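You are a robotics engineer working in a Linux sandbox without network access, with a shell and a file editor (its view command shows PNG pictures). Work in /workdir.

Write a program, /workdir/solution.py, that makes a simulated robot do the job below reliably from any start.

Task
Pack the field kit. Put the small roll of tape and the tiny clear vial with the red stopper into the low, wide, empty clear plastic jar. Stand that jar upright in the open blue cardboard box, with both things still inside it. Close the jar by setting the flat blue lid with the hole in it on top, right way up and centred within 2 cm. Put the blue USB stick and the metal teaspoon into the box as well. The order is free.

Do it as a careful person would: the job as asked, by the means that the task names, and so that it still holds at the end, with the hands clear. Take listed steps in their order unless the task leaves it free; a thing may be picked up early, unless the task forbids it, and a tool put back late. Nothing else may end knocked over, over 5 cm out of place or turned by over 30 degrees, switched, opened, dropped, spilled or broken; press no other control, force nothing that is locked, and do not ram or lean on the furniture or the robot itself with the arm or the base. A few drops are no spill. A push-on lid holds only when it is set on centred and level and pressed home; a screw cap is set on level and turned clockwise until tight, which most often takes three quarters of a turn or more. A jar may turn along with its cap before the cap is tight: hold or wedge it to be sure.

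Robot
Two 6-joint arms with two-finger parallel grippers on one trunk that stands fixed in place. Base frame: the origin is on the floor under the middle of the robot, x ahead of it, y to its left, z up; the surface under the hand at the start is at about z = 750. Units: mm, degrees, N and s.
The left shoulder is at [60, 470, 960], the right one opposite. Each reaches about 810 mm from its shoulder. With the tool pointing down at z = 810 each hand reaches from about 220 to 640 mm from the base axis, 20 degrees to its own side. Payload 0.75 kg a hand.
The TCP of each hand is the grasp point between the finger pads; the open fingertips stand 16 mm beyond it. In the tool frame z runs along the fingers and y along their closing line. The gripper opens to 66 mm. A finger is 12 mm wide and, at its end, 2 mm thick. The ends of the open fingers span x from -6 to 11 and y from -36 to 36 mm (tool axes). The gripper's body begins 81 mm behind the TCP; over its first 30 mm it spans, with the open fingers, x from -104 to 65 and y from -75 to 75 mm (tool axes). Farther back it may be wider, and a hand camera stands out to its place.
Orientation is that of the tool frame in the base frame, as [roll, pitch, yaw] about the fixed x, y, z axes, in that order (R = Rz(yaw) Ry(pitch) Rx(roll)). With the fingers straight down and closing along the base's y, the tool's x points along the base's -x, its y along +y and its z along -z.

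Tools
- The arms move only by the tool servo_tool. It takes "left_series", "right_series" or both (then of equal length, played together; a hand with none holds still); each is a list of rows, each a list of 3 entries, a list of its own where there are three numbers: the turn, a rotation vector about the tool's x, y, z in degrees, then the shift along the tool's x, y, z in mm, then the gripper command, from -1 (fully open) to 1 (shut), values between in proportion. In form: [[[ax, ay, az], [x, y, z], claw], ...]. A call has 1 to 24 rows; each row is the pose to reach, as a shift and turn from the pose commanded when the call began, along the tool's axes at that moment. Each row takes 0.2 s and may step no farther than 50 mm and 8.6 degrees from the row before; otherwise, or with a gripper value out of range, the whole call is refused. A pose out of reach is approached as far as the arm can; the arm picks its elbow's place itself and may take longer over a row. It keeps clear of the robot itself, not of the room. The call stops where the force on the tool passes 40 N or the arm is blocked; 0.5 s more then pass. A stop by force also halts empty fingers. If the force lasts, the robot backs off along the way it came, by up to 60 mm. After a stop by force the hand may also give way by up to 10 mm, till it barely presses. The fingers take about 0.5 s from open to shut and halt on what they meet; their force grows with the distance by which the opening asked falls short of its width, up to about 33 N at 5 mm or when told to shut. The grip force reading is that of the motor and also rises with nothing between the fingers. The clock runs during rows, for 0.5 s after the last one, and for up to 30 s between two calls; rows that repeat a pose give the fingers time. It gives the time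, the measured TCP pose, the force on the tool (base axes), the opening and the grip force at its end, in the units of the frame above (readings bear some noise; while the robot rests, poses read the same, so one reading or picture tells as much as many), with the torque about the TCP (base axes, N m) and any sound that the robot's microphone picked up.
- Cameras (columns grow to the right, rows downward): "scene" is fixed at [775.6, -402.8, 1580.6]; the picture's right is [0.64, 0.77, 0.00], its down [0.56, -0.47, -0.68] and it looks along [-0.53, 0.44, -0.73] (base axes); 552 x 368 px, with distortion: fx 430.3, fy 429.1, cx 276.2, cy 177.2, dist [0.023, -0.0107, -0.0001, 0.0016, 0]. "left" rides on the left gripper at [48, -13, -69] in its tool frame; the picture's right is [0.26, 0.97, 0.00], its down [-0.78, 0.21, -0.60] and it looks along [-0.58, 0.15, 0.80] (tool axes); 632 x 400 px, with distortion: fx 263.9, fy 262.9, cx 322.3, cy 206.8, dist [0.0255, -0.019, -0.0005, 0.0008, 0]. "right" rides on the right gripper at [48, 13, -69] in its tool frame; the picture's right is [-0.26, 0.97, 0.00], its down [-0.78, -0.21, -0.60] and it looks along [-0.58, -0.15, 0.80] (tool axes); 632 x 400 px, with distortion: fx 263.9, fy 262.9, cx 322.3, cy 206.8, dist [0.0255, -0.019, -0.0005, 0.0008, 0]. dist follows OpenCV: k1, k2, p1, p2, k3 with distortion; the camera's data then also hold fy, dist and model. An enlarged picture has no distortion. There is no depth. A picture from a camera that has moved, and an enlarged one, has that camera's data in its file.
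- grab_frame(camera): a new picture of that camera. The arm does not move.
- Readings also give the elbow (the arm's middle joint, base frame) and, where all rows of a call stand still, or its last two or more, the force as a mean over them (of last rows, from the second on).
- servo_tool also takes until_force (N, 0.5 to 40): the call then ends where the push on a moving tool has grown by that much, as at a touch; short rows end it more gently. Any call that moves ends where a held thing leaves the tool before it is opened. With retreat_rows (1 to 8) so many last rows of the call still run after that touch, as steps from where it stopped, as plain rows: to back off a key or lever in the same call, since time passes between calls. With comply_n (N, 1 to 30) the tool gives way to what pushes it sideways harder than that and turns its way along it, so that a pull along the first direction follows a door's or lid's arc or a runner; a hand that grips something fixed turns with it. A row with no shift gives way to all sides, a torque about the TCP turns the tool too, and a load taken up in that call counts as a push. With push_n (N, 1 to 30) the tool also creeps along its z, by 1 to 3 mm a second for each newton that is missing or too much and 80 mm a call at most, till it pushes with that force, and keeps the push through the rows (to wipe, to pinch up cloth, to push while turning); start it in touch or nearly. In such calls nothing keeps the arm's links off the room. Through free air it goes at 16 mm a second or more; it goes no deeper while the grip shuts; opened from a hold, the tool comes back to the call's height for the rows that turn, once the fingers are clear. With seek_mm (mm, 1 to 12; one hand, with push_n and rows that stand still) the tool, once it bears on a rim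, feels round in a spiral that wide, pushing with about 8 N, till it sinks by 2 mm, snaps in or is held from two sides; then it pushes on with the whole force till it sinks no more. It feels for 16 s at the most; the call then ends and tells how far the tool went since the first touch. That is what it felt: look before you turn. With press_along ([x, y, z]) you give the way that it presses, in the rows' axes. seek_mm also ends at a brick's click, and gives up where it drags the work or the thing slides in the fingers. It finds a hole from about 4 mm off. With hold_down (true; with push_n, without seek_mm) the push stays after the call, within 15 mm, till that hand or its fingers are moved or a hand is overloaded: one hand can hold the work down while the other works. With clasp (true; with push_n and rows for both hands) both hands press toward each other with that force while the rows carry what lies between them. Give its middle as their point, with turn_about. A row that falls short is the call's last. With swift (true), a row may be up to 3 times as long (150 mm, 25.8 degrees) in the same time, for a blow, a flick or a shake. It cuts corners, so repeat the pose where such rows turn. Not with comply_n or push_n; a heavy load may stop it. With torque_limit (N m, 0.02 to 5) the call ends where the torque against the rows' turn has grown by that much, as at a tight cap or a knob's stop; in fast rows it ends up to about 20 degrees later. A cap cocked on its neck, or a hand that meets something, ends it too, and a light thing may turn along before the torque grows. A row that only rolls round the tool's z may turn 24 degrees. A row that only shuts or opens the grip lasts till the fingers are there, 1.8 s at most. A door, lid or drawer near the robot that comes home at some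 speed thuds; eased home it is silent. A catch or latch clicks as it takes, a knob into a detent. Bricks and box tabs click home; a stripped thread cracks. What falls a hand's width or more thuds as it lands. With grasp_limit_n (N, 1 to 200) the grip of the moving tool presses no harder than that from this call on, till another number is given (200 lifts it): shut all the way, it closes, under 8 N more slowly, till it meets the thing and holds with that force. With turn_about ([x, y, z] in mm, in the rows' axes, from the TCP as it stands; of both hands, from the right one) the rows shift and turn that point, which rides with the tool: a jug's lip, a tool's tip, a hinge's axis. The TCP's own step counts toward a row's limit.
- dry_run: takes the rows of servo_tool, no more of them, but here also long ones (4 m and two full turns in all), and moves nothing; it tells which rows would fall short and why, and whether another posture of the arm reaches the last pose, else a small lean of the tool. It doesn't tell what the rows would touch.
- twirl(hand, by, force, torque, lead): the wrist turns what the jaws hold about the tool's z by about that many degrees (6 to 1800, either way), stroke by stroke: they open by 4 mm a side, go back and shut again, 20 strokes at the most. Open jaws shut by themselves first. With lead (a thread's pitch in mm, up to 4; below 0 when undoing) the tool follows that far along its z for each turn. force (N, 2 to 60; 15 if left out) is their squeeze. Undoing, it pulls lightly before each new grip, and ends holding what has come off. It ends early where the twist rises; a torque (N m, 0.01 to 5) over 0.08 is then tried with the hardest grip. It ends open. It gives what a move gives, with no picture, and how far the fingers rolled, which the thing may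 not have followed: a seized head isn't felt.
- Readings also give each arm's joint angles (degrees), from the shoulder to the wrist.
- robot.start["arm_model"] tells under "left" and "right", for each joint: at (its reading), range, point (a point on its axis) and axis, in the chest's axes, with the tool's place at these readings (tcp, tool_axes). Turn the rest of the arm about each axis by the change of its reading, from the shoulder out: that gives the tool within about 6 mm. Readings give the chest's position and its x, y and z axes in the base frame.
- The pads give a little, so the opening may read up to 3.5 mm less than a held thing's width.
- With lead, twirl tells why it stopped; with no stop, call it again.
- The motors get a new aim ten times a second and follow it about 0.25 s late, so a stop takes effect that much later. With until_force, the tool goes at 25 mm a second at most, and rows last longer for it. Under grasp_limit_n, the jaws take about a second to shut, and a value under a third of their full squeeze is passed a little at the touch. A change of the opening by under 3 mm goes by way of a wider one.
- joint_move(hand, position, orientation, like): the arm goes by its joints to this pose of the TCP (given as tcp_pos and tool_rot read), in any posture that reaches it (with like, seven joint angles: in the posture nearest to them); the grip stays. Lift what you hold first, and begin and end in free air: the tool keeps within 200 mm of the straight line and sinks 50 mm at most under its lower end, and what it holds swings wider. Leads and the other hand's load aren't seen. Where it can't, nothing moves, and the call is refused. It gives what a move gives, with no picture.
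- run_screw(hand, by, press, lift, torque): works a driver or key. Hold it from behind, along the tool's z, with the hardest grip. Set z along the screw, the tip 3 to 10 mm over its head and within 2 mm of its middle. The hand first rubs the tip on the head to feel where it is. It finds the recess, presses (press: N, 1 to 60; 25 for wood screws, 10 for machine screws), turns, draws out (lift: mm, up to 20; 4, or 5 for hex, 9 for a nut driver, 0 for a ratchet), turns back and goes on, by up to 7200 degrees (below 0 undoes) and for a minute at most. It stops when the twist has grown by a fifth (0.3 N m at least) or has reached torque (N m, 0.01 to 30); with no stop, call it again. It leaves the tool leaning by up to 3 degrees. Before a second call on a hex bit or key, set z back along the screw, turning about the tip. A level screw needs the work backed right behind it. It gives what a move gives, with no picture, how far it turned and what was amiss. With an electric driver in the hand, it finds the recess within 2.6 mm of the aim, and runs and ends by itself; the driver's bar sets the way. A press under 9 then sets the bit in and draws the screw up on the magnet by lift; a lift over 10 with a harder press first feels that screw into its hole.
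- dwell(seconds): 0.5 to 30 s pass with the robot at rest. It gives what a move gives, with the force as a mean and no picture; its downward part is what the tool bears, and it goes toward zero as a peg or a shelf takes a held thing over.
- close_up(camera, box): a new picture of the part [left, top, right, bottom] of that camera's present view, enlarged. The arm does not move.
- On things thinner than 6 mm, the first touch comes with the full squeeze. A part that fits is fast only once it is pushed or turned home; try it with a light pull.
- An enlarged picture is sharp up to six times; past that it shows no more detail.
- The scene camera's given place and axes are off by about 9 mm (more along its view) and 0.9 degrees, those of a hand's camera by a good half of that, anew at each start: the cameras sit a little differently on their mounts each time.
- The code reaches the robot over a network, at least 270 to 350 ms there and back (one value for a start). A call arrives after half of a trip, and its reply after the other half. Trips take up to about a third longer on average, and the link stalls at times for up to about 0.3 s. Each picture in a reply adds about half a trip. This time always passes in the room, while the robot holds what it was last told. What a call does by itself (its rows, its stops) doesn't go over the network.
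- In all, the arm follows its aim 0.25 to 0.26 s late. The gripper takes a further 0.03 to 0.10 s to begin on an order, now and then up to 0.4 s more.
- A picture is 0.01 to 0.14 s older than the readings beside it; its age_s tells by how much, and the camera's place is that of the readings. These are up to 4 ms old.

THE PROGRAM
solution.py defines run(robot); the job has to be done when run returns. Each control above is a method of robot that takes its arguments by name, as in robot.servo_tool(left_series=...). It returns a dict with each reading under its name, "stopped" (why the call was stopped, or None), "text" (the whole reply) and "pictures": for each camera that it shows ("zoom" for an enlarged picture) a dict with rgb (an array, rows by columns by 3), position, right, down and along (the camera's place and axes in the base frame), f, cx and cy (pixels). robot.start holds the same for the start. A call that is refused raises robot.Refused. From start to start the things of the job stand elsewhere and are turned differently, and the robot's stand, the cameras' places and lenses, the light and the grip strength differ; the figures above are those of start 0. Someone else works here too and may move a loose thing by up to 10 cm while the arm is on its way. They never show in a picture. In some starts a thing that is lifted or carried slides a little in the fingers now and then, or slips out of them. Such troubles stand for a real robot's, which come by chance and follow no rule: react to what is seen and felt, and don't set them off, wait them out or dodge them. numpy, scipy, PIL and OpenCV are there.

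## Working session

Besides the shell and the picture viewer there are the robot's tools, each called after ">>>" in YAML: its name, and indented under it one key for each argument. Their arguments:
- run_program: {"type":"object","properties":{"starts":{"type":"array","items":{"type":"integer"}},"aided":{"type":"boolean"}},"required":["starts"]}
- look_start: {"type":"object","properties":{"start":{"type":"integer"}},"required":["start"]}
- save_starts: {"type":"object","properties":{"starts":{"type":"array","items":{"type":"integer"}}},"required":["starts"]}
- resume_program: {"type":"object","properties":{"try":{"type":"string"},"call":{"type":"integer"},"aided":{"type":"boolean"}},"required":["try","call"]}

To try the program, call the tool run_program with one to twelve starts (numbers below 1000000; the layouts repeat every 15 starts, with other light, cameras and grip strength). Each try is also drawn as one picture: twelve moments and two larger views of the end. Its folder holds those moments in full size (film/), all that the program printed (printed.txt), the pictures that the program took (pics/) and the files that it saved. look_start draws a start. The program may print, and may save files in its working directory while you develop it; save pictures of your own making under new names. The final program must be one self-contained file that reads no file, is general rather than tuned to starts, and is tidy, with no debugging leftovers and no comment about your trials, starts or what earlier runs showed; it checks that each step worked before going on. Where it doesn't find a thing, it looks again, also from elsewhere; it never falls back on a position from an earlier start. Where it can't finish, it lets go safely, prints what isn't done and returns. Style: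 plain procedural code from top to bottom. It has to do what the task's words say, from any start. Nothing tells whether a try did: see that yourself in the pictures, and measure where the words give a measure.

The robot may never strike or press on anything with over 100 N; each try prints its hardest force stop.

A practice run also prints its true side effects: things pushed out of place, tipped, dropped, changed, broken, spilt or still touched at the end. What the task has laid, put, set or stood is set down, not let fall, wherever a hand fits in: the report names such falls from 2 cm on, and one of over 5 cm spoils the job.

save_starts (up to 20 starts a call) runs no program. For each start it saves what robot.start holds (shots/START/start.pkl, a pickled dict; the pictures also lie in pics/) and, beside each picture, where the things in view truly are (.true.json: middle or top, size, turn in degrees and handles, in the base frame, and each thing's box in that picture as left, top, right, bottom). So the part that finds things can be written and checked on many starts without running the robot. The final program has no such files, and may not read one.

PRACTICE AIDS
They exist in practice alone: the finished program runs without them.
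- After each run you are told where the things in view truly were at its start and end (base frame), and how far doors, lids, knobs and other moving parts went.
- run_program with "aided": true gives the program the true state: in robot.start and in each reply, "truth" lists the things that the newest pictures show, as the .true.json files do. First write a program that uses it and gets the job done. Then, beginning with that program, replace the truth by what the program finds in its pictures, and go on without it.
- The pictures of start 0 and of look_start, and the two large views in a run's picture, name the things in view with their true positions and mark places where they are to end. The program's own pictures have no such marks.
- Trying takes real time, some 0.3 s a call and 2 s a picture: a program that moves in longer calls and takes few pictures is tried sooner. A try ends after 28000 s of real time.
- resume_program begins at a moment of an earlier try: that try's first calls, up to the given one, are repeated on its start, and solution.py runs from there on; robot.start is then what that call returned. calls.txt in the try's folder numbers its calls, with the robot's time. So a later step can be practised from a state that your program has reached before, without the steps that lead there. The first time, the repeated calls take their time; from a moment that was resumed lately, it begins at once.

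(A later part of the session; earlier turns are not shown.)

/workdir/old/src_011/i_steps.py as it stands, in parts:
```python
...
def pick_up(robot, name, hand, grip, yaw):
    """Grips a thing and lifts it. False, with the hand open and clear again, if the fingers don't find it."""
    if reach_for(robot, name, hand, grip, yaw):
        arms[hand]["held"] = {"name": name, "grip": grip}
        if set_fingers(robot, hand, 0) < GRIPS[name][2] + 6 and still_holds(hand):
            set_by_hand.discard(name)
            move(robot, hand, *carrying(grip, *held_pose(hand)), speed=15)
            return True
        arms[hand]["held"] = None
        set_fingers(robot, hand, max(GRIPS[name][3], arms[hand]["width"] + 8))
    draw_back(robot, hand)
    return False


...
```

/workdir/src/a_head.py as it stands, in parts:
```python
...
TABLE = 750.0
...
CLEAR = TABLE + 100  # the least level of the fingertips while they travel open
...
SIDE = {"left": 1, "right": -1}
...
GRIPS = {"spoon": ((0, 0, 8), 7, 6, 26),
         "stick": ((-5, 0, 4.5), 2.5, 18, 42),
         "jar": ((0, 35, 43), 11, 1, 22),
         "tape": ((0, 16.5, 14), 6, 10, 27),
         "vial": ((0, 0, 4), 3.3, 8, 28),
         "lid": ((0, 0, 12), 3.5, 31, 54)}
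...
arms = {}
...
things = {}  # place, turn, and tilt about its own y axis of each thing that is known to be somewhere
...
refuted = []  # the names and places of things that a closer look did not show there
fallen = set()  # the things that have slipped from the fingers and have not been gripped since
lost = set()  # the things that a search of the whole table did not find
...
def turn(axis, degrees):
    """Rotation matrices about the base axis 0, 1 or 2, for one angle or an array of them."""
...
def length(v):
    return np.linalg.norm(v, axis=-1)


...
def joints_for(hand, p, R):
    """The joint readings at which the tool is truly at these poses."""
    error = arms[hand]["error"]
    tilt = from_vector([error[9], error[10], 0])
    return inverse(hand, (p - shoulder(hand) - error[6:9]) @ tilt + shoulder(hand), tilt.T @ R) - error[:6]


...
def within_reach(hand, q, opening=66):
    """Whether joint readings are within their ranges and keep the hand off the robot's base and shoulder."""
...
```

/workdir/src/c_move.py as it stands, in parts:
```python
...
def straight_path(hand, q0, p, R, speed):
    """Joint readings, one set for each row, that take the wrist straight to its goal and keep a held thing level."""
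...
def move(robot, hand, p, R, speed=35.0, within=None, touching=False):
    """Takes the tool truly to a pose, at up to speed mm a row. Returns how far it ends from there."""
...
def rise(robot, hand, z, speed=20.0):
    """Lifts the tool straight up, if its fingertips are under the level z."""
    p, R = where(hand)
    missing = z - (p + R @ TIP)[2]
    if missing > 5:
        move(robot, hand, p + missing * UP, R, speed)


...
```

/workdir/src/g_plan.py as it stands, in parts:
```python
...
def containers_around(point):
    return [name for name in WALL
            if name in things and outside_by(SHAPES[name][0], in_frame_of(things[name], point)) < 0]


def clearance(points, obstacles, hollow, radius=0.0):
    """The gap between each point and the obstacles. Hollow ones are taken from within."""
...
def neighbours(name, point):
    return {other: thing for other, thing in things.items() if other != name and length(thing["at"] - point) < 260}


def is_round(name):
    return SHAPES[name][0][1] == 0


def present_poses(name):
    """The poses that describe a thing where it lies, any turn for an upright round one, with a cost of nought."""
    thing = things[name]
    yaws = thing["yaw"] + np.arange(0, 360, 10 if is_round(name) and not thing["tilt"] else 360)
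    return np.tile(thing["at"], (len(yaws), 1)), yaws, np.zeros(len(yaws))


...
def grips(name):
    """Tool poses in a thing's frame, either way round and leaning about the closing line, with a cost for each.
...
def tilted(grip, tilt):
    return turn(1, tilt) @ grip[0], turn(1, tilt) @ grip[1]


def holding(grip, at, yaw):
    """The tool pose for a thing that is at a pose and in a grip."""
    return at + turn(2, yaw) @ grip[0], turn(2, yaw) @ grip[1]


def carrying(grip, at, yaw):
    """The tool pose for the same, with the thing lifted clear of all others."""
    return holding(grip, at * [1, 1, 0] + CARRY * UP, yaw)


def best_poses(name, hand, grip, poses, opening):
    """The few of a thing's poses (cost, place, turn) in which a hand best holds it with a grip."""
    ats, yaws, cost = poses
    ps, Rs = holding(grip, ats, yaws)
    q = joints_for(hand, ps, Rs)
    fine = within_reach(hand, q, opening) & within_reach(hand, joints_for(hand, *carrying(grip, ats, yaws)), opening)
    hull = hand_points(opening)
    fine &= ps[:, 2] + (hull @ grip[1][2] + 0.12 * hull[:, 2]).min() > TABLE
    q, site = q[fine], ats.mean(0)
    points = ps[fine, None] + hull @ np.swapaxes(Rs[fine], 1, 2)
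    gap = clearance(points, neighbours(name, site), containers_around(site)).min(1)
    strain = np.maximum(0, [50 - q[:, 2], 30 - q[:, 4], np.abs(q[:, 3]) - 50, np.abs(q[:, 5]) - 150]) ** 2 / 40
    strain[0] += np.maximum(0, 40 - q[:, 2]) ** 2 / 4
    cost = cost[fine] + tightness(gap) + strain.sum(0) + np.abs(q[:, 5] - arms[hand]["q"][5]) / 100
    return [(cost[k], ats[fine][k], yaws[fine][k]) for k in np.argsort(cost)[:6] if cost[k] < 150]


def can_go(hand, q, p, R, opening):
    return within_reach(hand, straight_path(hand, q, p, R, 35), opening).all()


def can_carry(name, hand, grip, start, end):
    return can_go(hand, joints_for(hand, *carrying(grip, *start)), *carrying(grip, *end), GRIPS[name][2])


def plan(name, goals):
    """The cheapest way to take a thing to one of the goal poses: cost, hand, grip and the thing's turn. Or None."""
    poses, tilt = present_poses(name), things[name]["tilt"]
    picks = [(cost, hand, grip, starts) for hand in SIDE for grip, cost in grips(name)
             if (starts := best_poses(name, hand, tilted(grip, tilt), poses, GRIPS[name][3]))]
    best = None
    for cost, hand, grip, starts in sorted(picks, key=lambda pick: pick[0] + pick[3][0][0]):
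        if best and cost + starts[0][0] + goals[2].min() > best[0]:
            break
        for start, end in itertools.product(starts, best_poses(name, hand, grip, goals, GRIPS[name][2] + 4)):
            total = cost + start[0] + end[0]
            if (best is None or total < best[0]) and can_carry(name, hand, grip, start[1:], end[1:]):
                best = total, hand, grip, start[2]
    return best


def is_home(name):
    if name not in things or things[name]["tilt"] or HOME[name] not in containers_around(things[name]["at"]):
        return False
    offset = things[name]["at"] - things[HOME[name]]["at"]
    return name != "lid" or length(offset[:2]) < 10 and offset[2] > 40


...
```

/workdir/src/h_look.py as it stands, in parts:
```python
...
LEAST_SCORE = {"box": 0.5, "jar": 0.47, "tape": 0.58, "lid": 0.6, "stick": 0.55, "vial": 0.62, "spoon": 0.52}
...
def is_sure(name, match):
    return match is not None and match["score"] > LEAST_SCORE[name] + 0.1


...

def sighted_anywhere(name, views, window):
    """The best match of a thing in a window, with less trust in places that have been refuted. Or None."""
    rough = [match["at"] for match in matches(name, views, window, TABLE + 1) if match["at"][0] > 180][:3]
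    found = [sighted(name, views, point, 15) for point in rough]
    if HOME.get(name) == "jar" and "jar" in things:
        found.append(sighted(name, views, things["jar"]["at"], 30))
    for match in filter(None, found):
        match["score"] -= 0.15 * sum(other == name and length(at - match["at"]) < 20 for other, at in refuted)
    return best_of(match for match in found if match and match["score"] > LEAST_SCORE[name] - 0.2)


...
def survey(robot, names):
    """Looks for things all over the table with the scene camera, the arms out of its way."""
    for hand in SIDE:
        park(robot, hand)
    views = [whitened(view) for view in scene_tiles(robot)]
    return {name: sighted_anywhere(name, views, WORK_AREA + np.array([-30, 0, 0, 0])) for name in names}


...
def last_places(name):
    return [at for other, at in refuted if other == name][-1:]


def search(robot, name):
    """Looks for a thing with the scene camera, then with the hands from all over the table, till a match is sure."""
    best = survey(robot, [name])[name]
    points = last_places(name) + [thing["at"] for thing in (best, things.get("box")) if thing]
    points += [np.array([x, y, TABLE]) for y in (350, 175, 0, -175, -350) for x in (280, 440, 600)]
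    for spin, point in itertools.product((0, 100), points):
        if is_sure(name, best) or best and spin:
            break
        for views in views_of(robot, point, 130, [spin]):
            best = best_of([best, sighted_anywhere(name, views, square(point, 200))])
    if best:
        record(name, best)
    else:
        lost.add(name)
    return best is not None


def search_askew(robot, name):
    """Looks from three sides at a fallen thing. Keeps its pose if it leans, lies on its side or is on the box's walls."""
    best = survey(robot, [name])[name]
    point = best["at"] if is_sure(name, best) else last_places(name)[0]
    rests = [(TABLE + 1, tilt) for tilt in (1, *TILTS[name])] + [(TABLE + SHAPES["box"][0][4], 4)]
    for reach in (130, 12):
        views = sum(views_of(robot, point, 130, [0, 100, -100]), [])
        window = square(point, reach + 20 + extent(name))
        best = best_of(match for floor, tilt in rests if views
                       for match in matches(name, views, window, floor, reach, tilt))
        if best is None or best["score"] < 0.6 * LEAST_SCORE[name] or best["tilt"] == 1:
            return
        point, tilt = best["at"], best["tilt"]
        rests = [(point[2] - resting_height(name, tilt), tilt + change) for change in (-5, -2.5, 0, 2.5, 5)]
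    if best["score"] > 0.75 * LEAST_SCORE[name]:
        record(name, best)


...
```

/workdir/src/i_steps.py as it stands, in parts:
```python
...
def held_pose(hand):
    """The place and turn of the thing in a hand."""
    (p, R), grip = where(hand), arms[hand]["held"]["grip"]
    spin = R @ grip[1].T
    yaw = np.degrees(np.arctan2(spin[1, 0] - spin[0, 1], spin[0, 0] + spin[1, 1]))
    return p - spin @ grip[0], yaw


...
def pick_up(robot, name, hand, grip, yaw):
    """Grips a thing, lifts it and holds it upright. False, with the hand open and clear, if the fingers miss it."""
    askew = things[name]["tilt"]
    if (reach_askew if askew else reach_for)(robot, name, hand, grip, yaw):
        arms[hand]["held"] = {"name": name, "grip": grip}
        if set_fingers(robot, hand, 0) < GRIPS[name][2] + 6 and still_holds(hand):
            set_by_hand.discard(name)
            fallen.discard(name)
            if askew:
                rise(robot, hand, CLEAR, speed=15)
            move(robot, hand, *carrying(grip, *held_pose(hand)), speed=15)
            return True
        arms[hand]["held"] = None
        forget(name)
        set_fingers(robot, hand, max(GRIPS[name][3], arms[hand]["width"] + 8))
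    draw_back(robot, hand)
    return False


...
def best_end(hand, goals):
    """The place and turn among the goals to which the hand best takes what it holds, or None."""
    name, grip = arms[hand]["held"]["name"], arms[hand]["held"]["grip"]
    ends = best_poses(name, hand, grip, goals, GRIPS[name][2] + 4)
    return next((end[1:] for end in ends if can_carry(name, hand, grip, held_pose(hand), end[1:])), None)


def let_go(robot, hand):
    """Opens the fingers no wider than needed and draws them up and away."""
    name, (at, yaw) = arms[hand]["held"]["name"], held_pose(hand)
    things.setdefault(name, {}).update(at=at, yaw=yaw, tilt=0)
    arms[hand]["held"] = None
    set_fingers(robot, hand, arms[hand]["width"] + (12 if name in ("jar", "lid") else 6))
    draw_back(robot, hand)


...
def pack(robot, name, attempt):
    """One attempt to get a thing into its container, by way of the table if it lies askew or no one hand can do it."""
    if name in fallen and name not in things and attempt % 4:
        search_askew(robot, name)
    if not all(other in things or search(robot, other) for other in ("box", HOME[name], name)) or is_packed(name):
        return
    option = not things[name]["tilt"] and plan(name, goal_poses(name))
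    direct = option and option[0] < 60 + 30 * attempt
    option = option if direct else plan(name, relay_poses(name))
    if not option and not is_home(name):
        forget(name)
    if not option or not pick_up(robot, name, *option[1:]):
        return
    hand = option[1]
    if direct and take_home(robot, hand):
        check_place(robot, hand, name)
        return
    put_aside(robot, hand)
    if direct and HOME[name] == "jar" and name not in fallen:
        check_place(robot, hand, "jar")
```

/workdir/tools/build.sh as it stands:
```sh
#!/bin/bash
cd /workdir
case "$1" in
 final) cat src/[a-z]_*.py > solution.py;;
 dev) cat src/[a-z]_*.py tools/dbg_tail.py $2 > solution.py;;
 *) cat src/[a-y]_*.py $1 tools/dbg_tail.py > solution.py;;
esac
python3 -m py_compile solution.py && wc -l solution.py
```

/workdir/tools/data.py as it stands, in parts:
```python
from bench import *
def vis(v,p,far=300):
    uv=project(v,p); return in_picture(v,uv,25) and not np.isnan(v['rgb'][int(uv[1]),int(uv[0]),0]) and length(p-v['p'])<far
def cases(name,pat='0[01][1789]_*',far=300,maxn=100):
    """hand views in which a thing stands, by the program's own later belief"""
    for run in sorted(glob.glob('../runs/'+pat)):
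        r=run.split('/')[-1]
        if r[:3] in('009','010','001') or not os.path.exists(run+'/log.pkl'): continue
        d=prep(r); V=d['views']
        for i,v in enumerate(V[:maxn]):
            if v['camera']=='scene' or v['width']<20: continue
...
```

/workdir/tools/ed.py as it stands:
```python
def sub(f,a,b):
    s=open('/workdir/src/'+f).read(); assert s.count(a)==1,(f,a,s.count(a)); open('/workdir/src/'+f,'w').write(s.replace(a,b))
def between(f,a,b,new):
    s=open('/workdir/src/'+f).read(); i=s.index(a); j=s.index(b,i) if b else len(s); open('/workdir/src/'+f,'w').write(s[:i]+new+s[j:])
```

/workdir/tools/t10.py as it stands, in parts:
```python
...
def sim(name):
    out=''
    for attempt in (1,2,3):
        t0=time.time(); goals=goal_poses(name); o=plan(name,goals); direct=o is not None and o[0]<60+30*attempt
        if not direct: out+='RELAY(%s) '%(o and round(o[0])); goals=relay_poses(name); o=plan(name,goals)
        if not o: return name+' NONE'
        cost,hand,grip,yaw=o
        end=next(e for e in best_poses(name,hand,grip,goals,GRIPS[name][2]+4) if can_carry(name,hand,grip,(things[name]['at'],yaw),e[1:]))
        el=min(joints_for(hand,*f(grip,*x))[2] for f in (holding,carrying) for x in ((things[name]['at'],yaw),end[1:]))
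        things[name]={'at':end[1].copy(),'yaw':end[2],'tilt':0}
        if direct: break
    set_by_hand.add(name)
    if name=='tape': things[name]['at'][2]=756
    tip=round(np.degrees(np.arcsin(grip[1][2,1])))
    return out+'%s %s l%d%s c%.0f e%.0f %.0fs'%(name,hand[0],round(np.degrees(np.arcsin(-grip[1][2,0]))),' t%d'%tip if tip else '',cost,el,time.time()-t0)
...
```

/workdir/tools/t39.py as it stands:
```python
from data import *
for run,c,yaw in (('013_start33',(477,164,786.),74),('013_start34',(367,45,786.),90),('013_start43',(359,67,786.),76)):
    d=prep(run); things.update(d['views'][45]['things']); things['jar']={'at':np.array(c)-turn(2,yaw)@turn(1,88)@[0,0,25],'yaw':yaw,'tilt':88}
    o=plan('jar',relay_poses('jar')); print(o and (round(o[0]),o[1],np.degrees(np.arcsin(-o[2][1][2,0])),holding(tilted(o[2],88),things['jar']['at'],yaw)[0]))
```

```bash
cd /workdir/tools; python3 - <<'E'
from ed import *
sub('g_plan.py','''    fine &= ps[:, 2] + (hull @ grip[1][2] + 0.12 * hull[:, 2]).min() > TABLE
''','')
sub('g_plan.py','''    gap = clearance(points, neighbours(name, site), containers_around(site)).min(1)
''','''    over_table = points[..., 2] - TABLE + 10 + 0.4 * hull[:, 2]  # the gripper's body also keeps above low clutter
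    gap = np.minimum(clearance(points, neighbours(name, site), containers_around(site)), over_table).min(1)
''')
E
cat >> t39.py <<'E'
    for hand in SIDE:
      for g,c in grips('jar'):
        p,R=holding(tilted(g,88),things['jar']['at'],yaw)
        if R[2,2]<-0.55 and hand=='left': print('  ',hand,'lean %.0f'%np.degrees(np.arccos(-R[2,2])),'xup %.1f'%R[2,0],joints_for(hand,p,R).round(),joints_for(hand,*carrying(g,things['jar']['at'],yaw)).round(),[round(x[0]) for x in best_poses('jar',hand,tilted(g,88),present_poses('jar'),22)])
E
python3 t39.py
```

```text
(16, 'left', np.float64(-29.999999999999993), array([449.3, 194.4, 792.4]))
   left lean 48 xup -0.7 [-19.0  42.0  94.0 -54.0  60.0 130.0] [-55.0  53.0  51.0  37.0 102.0  55.0] [2]
   left lean 53 xup -0.8 [-18.0  44.0  94.0 -58.0  63.0 134.0] [-53.0  50.0  54.0  33.0  98.0  55.0] [3]
   left lean 53 xup 0.8 [-17.0  44.0  94.0 -58.0  64.0 -45.0] [ -53.0   49.0   55.0   33.0   97.0 -125.0] []
   left lean 48 xup 0.7 [-19.0  43.0  94.0 -54.0  60.0 -50.0] [ -54.0   52.0   52.0   37.0  101.0 -125.0] [75]
None
   left lean 48 xup -0.7 [-43.0  33.0 115.0 -99.0  32.0 134.0] [-65.0  72.0  11.0  19.0 130.0  34.0] []
   left lean 53 xup -0.8 [ -42.0   34.0  116.0 -107.0   38.0  143.0] [-64.0  71.0  11.0  16.0 127.0  33.0] []
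   left lean 53 xup 0.8 [ -42.0   35.0  117.0 -108.0   38.0  -35.0] [ -64.0   71.0   11.0   17.0  127.0 -147.0] []
   left lean 48 xup 0.7 [ -43.0   33.0  115.0 -100.0   33.0  -44.0] [ -65.0   72.0   11.0   20.0  130.0 -146.0] []
None
   left lean 48 xup -0.7 [-37.0  34.0 112.0 -77.0  47.0 133.0] [-68.0  65.0  27.0  28.0 122.0  43.0] [19]
   left lean 53 xup -0.8 [-36.0  36.0 112.0 -83.0  51.0 139.0] [-67.0  59.0  37.0  24.0 115.0  40.0] []
   left lean 53 xup 0.8 [-35.0  37.0 113.0 -83.0  51.0 -39.0] [ -67.0   57.0   40.0   24.0  114.0 -140.0] []
   left lean 48 xup 0.7 [-37.0  35.0 112.0 -77.0  47.0 -46.0] [ -67.0   62.0   31.0   28.0  121.0 -138.0] [93]
```

```bash
cd /workdir/tools; python3 - <<'E'
from ed import *
between('g_plan.py','def can_go(','def is_home(','''def can_go(hand, q, p, R, opening):
    return within_reach(hand, straight_path(hand, q, p, R, 35), opening).all()


def plan(name, goals):
    """The cheapest way to take a thing to one of the goal poses: cost, hand, grip and the thing's turn. Or None."""
    poses, tilt, (_, _, width, opening) = present_poses(name), things[name]["tilt"], GRIPS[name]
    spins = range(0, 360, 20 if tilt and is_round(name) else 360)
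    options = [(cost, holding(grip, 0, spin)) for grip, cost in grips(name) for spin in spins]
    picks = [(cost, hand, grip, starts) for hand in SIDE for cost, grip in options
             if (starts := best_poses(name, hand, tilted(grip, tilt), poses, opening))]
    best = None
    for cost, hand, grip, starts in sorted(picks, key=lambda pick: pick[0] + pick[3][0][0]):
        if best and cost + starts[0][0] + goals[2].min() > best[0]:
            break
        for start, end in itertools.product(starts, best_poses(name, hand, grip, goals, width + 4)):
            total, q = cost + start[0] + end[0], joints_for(hand, *carrying(tilted(grip, tilt), *start[1:]))
            if (best is None or total < best[0]) and can_go(hand, q, *carrying(grip, *end[1:]), width):
                best = total, hand, grip, start[2]
    return best


''')
between('i_steps.py','    ends = best_poses(','def let_go(','''    ends = [end[1:] for end in best_poses(name, hand, grip, goals, GRIPS[name][2] + 4)]
    return next((end for end in ends if can_go(hand, arms[hand]["q"], *carrying(grip, *end), GRIPS[name][2])), None)


''')
sub('i_steps.py','''                rise(robot, hand, CLEAR, speed=15)
            move(robot, hand, *carrying(grip, *held_pose(hand)), speed=15)
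''','''                rise(robot, hand, CLEAR + 15, speed=15)
            else:
                move(robot, hand, *carrying(grip, *held_pose(hand)), speed=15)
''')
sub('i_steps.py','Grips a thing, lifts it and holds it upright. False, with the hand open and clear, if','Grips a thing and lifts it. False, with the hand open and clear again, if')
E
sed -i '/for hand in SIDE:/,$d' t39.py; python3 t39.py; sed -i "s/if can_carry(name,hand,grip,(things\[name\]\['at'\],yaw),e\[1:\])/if can_go(hand,joints_for(hand,*carrying(grip,things[name]['at'],yaw)),*carrying(grip,*e[1:]),GRIPS[name][2])/" t10.py; OMP_NUM_THREADS=1 python3 t10.py | sed 's/ [0-9]*s |/ |/g' | cut -c1-170 | sed -n '6,9p;13p';  cd ..; tools/build.sh dev /tmp/tail.py
```

```text
(13, 'left', np.float64(-29.999999999999993), array([516.6, 175.1, 792.4]))
(39, 'left', np.float64(-39.999999999999986), array([336.2,  64.9, 804.3]))
(21, 'left', np.float64(-39.999999999999986), array([333.9,  93.7, 804.3]))
5 spoon r l-5 c1 e105 | RELAY(118) stick r l-10 c7 e38 | jar l l20 c20 e44 | tape l l15 c50 e36 | vial l l15 c23 e34 | lid r l0 c0 e55 0s
6 spoon r l-10 t-12 c43 e93 | stick r l5 c1 e61 | jar l l10 c17 e34 | tape l l10 c46 e33 | vial l l15 c18 e36 | lid r l10 c2 e41 0s
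7 spoon r l-5 c3 e72 | stick l l5 c14 e40 | jar l l5 c24 e44 | tape l l0 c36 e39 | vial l l5 c12 e43 | lid l l5 c1 e43 0s
8 spoon r l0 c1 e67 | stick l l15 c40 e35 | jar l l-20 c29 e44 | tape l l10 c42 e36 | vial l l15 c16 e42 | lid r l0 c0 e56 0s
12 spoon r l0 c1 e95 | stick l l15 c42 e33 | jar l l10 c26 e33 | tape l l10 c43 e38 | vial l l10 c16 e38 | lid l l-15 c4 e47 0s
1570 solution.py
```

>>> run_program:
  starts: [33,34,43]
  aided: true

```text
start 33: the program ran to its end; ended at 1486 s after 536 calls; force stops 0; side effects: none; picture: runs/014_start33/film.png
truly, at the start (base frame, mm): tape roll middle [257.0, 348.0, 759.0], turned -74.0 degrees; collecting jar middle [615.0, 232.0, 778.0], turned -90.0 degrees; small vial middle [535.0, 196.0, 757.0], turned 0.0 degrees; kit box inside top [408.0, 16.0, 752.0], turned 87.0 degrees; jar lid middle [279.0, 107.0, 757.0], turned -9.0 degrees; usb stick middle [422.0, 232.0, 754.0], turned 173.0 degrees; open kit box middle [408.0, 16.0, 776.0], turned 87.0 degrees; teaspoon middle [298.0, -177.0, 757.0], turned -31.0 degrees; vial stopper middle [535.0, 221.0, 758.0], turned 0.0 degrees; porcelain sand sachet middle [575.0, 310.0, 758.0]; quartz sand sachet middle [591.0, 99.0, 759.0]; funnel middle [637.0, 148.0, 772.0], turned -90.0 degrees; small bag middle [650.0, 433.0, 753.0], turned -94.0 degrees; granite sachet middle [687.0, 319.0, 760.0]; cutting mat middle [659.0, 185.0, 751.0], turned -90.0 degrees; foam disc middle [583.0, 36.0, 767.0], turned 83.0 degrees
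truly, at the end (base frame, mm): tape roll middle [399.0, 66.0, 765.0], turned 94.0 degrees; collecting jar middle [406.0, 71.0, 777.0], turned -70.0 degrees; small vial middle [398.0, 71.0, 778.0], turned 162.0 degrees; kit box inside top [404.0, 19.0, 752.0], turned 84.0 degrees; jar lid middle [408.0, 71.0, 807.0], turned 3.0 degrees; usb stick middle [385.0, 22.0, 756.0], turned 159.0 degrees; open kit box middle [404.0, 19.0, 776.0], turned 84.0 degrees; teaspoon middle [409.0, -8.0, 759.0], turned -129.0 degrees; sponge middle [555.0, -620.0, 766.0]; porcelain sand sachet middle [575.0, 310.0, 758.0]
truly, parts that move: salt jar clasp turns from 0 (shut) to 155 (open) degrees: 155 at the start, 155 to 155 on the way, 155 at the end
p:spoon p:right p:spoon s:spoon p:right p:spoon p:stick p:jar p:left p:jar s:jar p:left p:jar p:tape p:left p:tape s:tape s:tape p:vial p:left p:vial s:vial s:vial p:lid The kit is packed.

start 34: the program ran to its end; ended at 1815 s after 596 calls; force stops 0; side effects: filter jar tipped; teaspoon was let fall 3 cm into its place; picture: runs/014_start34/film.png
truly, at the start (base frame, mm): tape roll middle [281.0, 307.0, 759.0], turned -116.0 degrees; collecting jar middle [565.0, 182.0, 778.0], turned -90.0 degrees; small vial middle [485.0, 146.0, 757.0], turned 0.0 degrees; kit box inside top [330.0, -70.0, 752.0], turned 0.0 degrees; jar lid middle [297.0, 131.0, 757.0], turned 49.0 degrees; usb stick middle [304.0, 43.0, 754.0], turned -159.0 degrees; open kit box middle [330.0, -70.0, 776.0], turned 0.0 degrees; teaspoon middle [368.0, -191.0, 757.0], turned 175.0 degrees; porcelain sand sachet middle [525.0, 260.0, 758.0]; foam disc middle [533.0, -14.0, 767.0], turned 83.0 degrees; vial stopper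 middle [485.0, 171.0, 758.0], turned 0.0 degrees; small bag middle [600.0, 383.0, 753.0], turned -94.0 degrees; filter tube middle [548.0, -16.0, 769.0], turned 83.0 degrees; filter pad middle [543.0, -16.0, 764.0], turned 84.0 degrees; quartz sand sachet middle [541.0, 49.0, 759.0]; lamp head middle [605.0, 380.0, 1303.0], turned to -0.0 degrees (shut 0.0, open 45.0)
truly, at the end (base frame, mm): tape roll middle [281.0, 307.0, 759.0], turned -116.0 degrees; collecting jar middle [369.0, -31.0, 787.0], turned -172.0 degrees; small vial middle [485.0, 146.0, 757.0], turned 0.0 degrees; jar lid middle [297.0, 131.0, 757.0], turned 49.0 degrees; usb stick middle [402.0, -60.0, 756.0], turned -88.0 degrees; open kit box middle [341.0, -62.0, 776.0], turned 1.0 degrees; teaspoon middle [343.0, -109.0, 795.0], turned 105.0 degrees; sponge middle [505.0, -670.0, 766.0]; porcelain sand sachet middle [525.0, 260.0, 758.0]; small bag middle [600.0, 383.0, 753.0], turned -94.0 degrees; vial stopper middle [485.0, 171.0, 758.0], turned 0.0 degrees
truly, parts that move: lamp head turns from 0 (shut) to 45 (open) degrees: -0 at the start, -0 to -0 on the way, -0 at the end; salt jar clasp turns from 0 (shut) to 155 (open) degrees: 155 at the start, 155 to 155 on the way, 155 at the end; module button slides from 0 (shut) to 2 (open) mm: -0 at the start, -0 to -0 on the way, -0 at the end; soda jar clasp turns from 0 (shut) to 155 (open) degrees: 155 at the start, 155 to 155 on the way, 155 at the end
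p:spoon p:spoon p:spoon s:spoon p:right p:spoon s:spoon p:spoon p:spoon p:spoon p:spoon p:spoon p:spoon p:spoon p:spoon p:stick p:jar p:left p:jar s:jar p:jar s:jar p:jar s:jar p:jar p:jar s:jar p:jar s:jar p:jar s:jar Not packed: spoon, jar, tape, vial, lid

start 43: the program ran to its end; ended at 1626 s after 579 calls; force stops 0; side effects: none; picture: runs/014_start43/film.png
truly, at the start (base frame, mm): tape roll middle [358.0, 114.0, 759.0], turned 90.0 degrees; collecting jar middle [565.0, 182.0, 778.0], turned -90.0 degrees; small vial middle [485.0, 146.0, 757.0], turned 0.0 degrees; kit box inside top [326.0, -56.0, 752.0], turned 167.0 degrees; jar lid middle [271.0, 107.0, 757.0], turned -148.0 degrees; usb stick middle [396.0, 183.0, 754.0], turned -152.0 degrees; open kit box middle [326.0, -56.0, 776.0], turned 167.0 degrees; teaspoon middle [341.0, -252.0, 757.0], turned 157.0 degrees; vial stopper middle [485.0, 171.0, 758.0], turned 0.0 degrees; porcelain sand sachet middle [525.0, 261.0, 758.0]; foam disc middle [533.0, -14.0, 767.0], turned 83.0 degrees; filter tube middle [548.0, -16.0, 769.0], turned 83.0 degrees; filter pad middle [543.0, -15.0, 764.0], turned 84.0 degrees; quartz sand sachet middle [541.0, 49.0, 759.0]; funnel middle [587.0, 98.0, 772.0], turned -90.0 degrees; filter tube middle [599.0, -22.0, 769.0], turned 83.0 degrees
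truly, at the end (base frame, mm): tape roll middle [274.0, -38.0, 765.0], turned -110.0 degrees; collecting jar middle [282.0, -35.0, 777.0], turned -8.0 degrees; small vial middle [274.0, -37.0, 778.0], turned 127.0 degrees; kit box inside top [326.0, -56.0, 752.0], turned 167.0 degrees; jar lid middle [283.0, -37.0, 807.0], turned -150.0 degrees; usb stick middle [378.0, -94.0, 756.0], turned -61.0 degrees; open kit box middle [326.0, -56.0, 776.0], turned 167.0 degrees; teaspoon middle [353.0, -55.0, 759.0], turned 23.0 degrees; sponge middle [505.0, -670.0, 766.0]; porcelain sand sachet middle [525.0, 261.0, 758.0]; small bag middle [600.0, 383.0, 753.0], turned -94.0 degrees
truly, parts that move: salt jar clasp turns from 0 (shut) to 155 (open) degrees: 155 at the start, 155 to 155 on the way, 155 at the end
p:spoon p:right p:spoon s:spoon p:left p:spoon p:stick p:jar p:left p:jar s:jar p:left p:jar p:tape p:left p:tape s:tape s:tape p:vial p:left p:vial s:vial s:vial p:lid The kit is packed.
```

```bash
cd /workdir; for s in 33 43; do echo == $s; grep -E "STAGED|ASKEW|!!" runs/014_start$s/trace.txt | cut -c1-90; done;  echo == 34; grep -E "STAGED|ASKEW|!!|pick_up|> put_aside|> search|plan |sighted_anywhere .* = 0|sighted spoon|let_go|False" runs/014_start34/trace.txt | tail -n +8 | grep -v "stick" | cut -c1-80 | uniq | awk 'NR<34 || /jar|ASKEW/' | head -64
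```

```text
== 33
 STAGED spoon out -1 [362.0, -85.0, 798.0] yaw -87.0 tilt 44 age 0
  ASKEW spoon 0.62 [358.5 -82.0 795.7] y272 t40
 STAGED jar out 7 [466.0, 178.0, 785.0] yaw 158.0 tilt 90 age 0
  ASKEW jar 0.45 [452.8 153.8 787.0] y67 t88
 STAGED tape out 18 [359.0, 173.0, 759.0] yaw 103.0 tilt 180 age 0
 STAGED vial out 18 [469.0, 179.0, 754.0] yaw -8.0 tilt 89 age 0
== 43
 STAGED spoon out 14 [347.0, -103.0, 792.0] yaw 62.0 tilt 36 age 0
  ASKEW spoon 0.56 [ 344.5 -111.8  788.3] y63 t32
 STAGED jar out 15 [353.0, 62.0, 785.0] yaw 167.0 tilt 89 age 0
  ASKEW jar 0.42 [348.6  32.3 787.4] y76 t90
 STAGED tape out 12 [314.0, 58.0, 759.0] yaw -96.0 tilt 180 age 0
 STAGED vial out 12 [351.0, 67.0, 754.0] yaw -10.0 tilt 89 age 0
== 34
 sighted spoon = None  v28
 pick_up spoon right = False w65.8
 plan spoon = cost 2 right lean 0 tip 0 y174 
 sighted spoon = None  v29
 sighted spoon = None  v30
 sighted spoon = None  v31
 sighted spoon = None  v32
 pick_up spoon right = False w65.8
 > search spoon call 85
  sighted_anywhere spoon = 0.61 [ 309.8 -228.5  750.0] y179 
  sighted_anywhere spoon = 0.75 [ 305.8 -230.8  750.0] y180 
 plan spoon = cost 2 right lean 0 tip 0 y180 
 sighted spoon = 0.63 [ 305.8 -231.2  750.0] y180 d[ 0.0 -0.5  0.0] v42
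 sighted spoon = 0.68 [ 307.0 -231.5  750.0] y180 d[ 1.2 -0.2  0.0] v43
 pick_up spoon right = True w5.2
 STAGED spoon out 5 [330.0, -122.0, 797.0] yaw 101.0 tilt 41 age 0
 > put_aside right call 119
  let_go right = None w66.2
 > search spoon call 121
  sighted_anywhere spoon = 0.70 [ 349.6 -129.4  750.0] y119 
 plan spoon = cost 161 right lean -25 tip 0 y119 
 sighted spoon = 0.89 [ 321.1 -136.4  750.0] y90 d[-28.5  -7.0   0.0] v55
 pick_up spoon right = False w66.2
 plan spoon = cost 38 right lean -20 tip 0 y90 
 sighted spoon = 0.83 [ 330.4 -135.4  750.0] y98 d[9.2 1.0 0.0] v56
 lower right = False w25.9 miss[ 2.9  3.6 20.9]
 pick_up spoon right = False w65.9
 plan spoon = cost 52 right lean -20 tip 0 y98 
 sighted spoon = 0.80 [ 332.6 -132.1  750.0] y98 d[2.2 3.2 0.0] v57
 lower right = False w25.8 miss[ 3.4  4.3 21.4]
 pick_up spoon right = False w66.1
 plan spoon = cost 74 right lean -20 tip 0 y98 
 sighted spoon = 0.77 [ 335.9 -126.4  750.0] y100 d[3.2 5.8 0.0] v58
 plan jar = cost 17 left lean 5 tip 0 y320 
 pick_up jar left = True w3.3
 STAGED jar out -3 [358.0, -42.0, 790.0] yaw -166.0 tilt 81 age 0
 > search_askew jar call 282
  ASKEW jar 0.51 [352.3 -13.7 786.7] y277 t83
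 plan jar = cost 58 right lean -40 tip 0 y277 
 pick_up jar right = False w65.9
 > search_askew jar call 325
  ASKEW jar 0.37 [355.0 -24.0 766.2] y276 t25
 plan jar = cost 2 right lean -10 tip 0 y276 
 pick_up jar right = False w66.0
 > search jar call 366
  sighted_anywhere jar = 0.49 [354.5 -45.2 752.0] y0 
 plan jar = cost 16 right lean 0 tip 0 y130 
 pick_up jar right = False w66.1
 plan jar = cost 16 right lean 0 tip 0 y130 
 pick_up jar right = False w66.1
 > search_askew jar call 446
  ASKEW jar 0.51 [368.5 -54.2 787.4] y92 t90
 plan jar = None 
 > search_askew jar call 474
  ASKEW jar 0.51 [366.0  -3.0 787.4] y272 t90
 plan jar = None 
 > search jar call 501
 search jar = False 
```

```bash
cd /workdir/tools; python3 - <<'E'
from ed import *
sub('i_steps.py','if name in fallen and name not in things and attempt % 4:','if name in fallen:')
sub('h_look.py','''0.15 * sum(other == name and length(at - match["at"]) < 20 for other, at in refuted)''','''0.15 * times_refuted(name, match)''')
sub('h_look.py','''def sighted_anywhere(''','''def times_refuted(name, match):
    return sum(other == name and length(at - match["at"]) < 20 for other, at in refuted)


def sighted_anywhere(''')
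between('h_look.py','    best = survey(robot, [name])[name]\n    point = best','    rests = [(TABLE + 1','''    seen = things.get(name) or survey(robot, [name])[name]
    point = seen["at"] if name in things or is_sure(name, seen) else last_places(name)[0]
''')
sub('h_look.py','''    if best["score"] > 0.75 * LEAST_SCORE[name]:''','''    if best["score"] - 0.04 * times_refuted(name, best) > 0.75 * LEAST_SCORE[name]:''')
sub('h_look.py','''        if best is None or best["score"] < 0.6 * LEAST_SCORE[name] or best["tilt"] == 1:
            return
''','''        if best is None or best["score"] < 0.6 * LEAST_SCORE[name]:
            return
        if best["tilt"] == 1:
            fallen.discard(name)
            return
''')
sub('a_head.py','the things that have slipped from the fingers and have not been gripped since','the things that have slipped from the fingers and may lie askew')
E
cd ..; tools/build.sh dev tools/trace.py
```

```text
1558 solution.py
```

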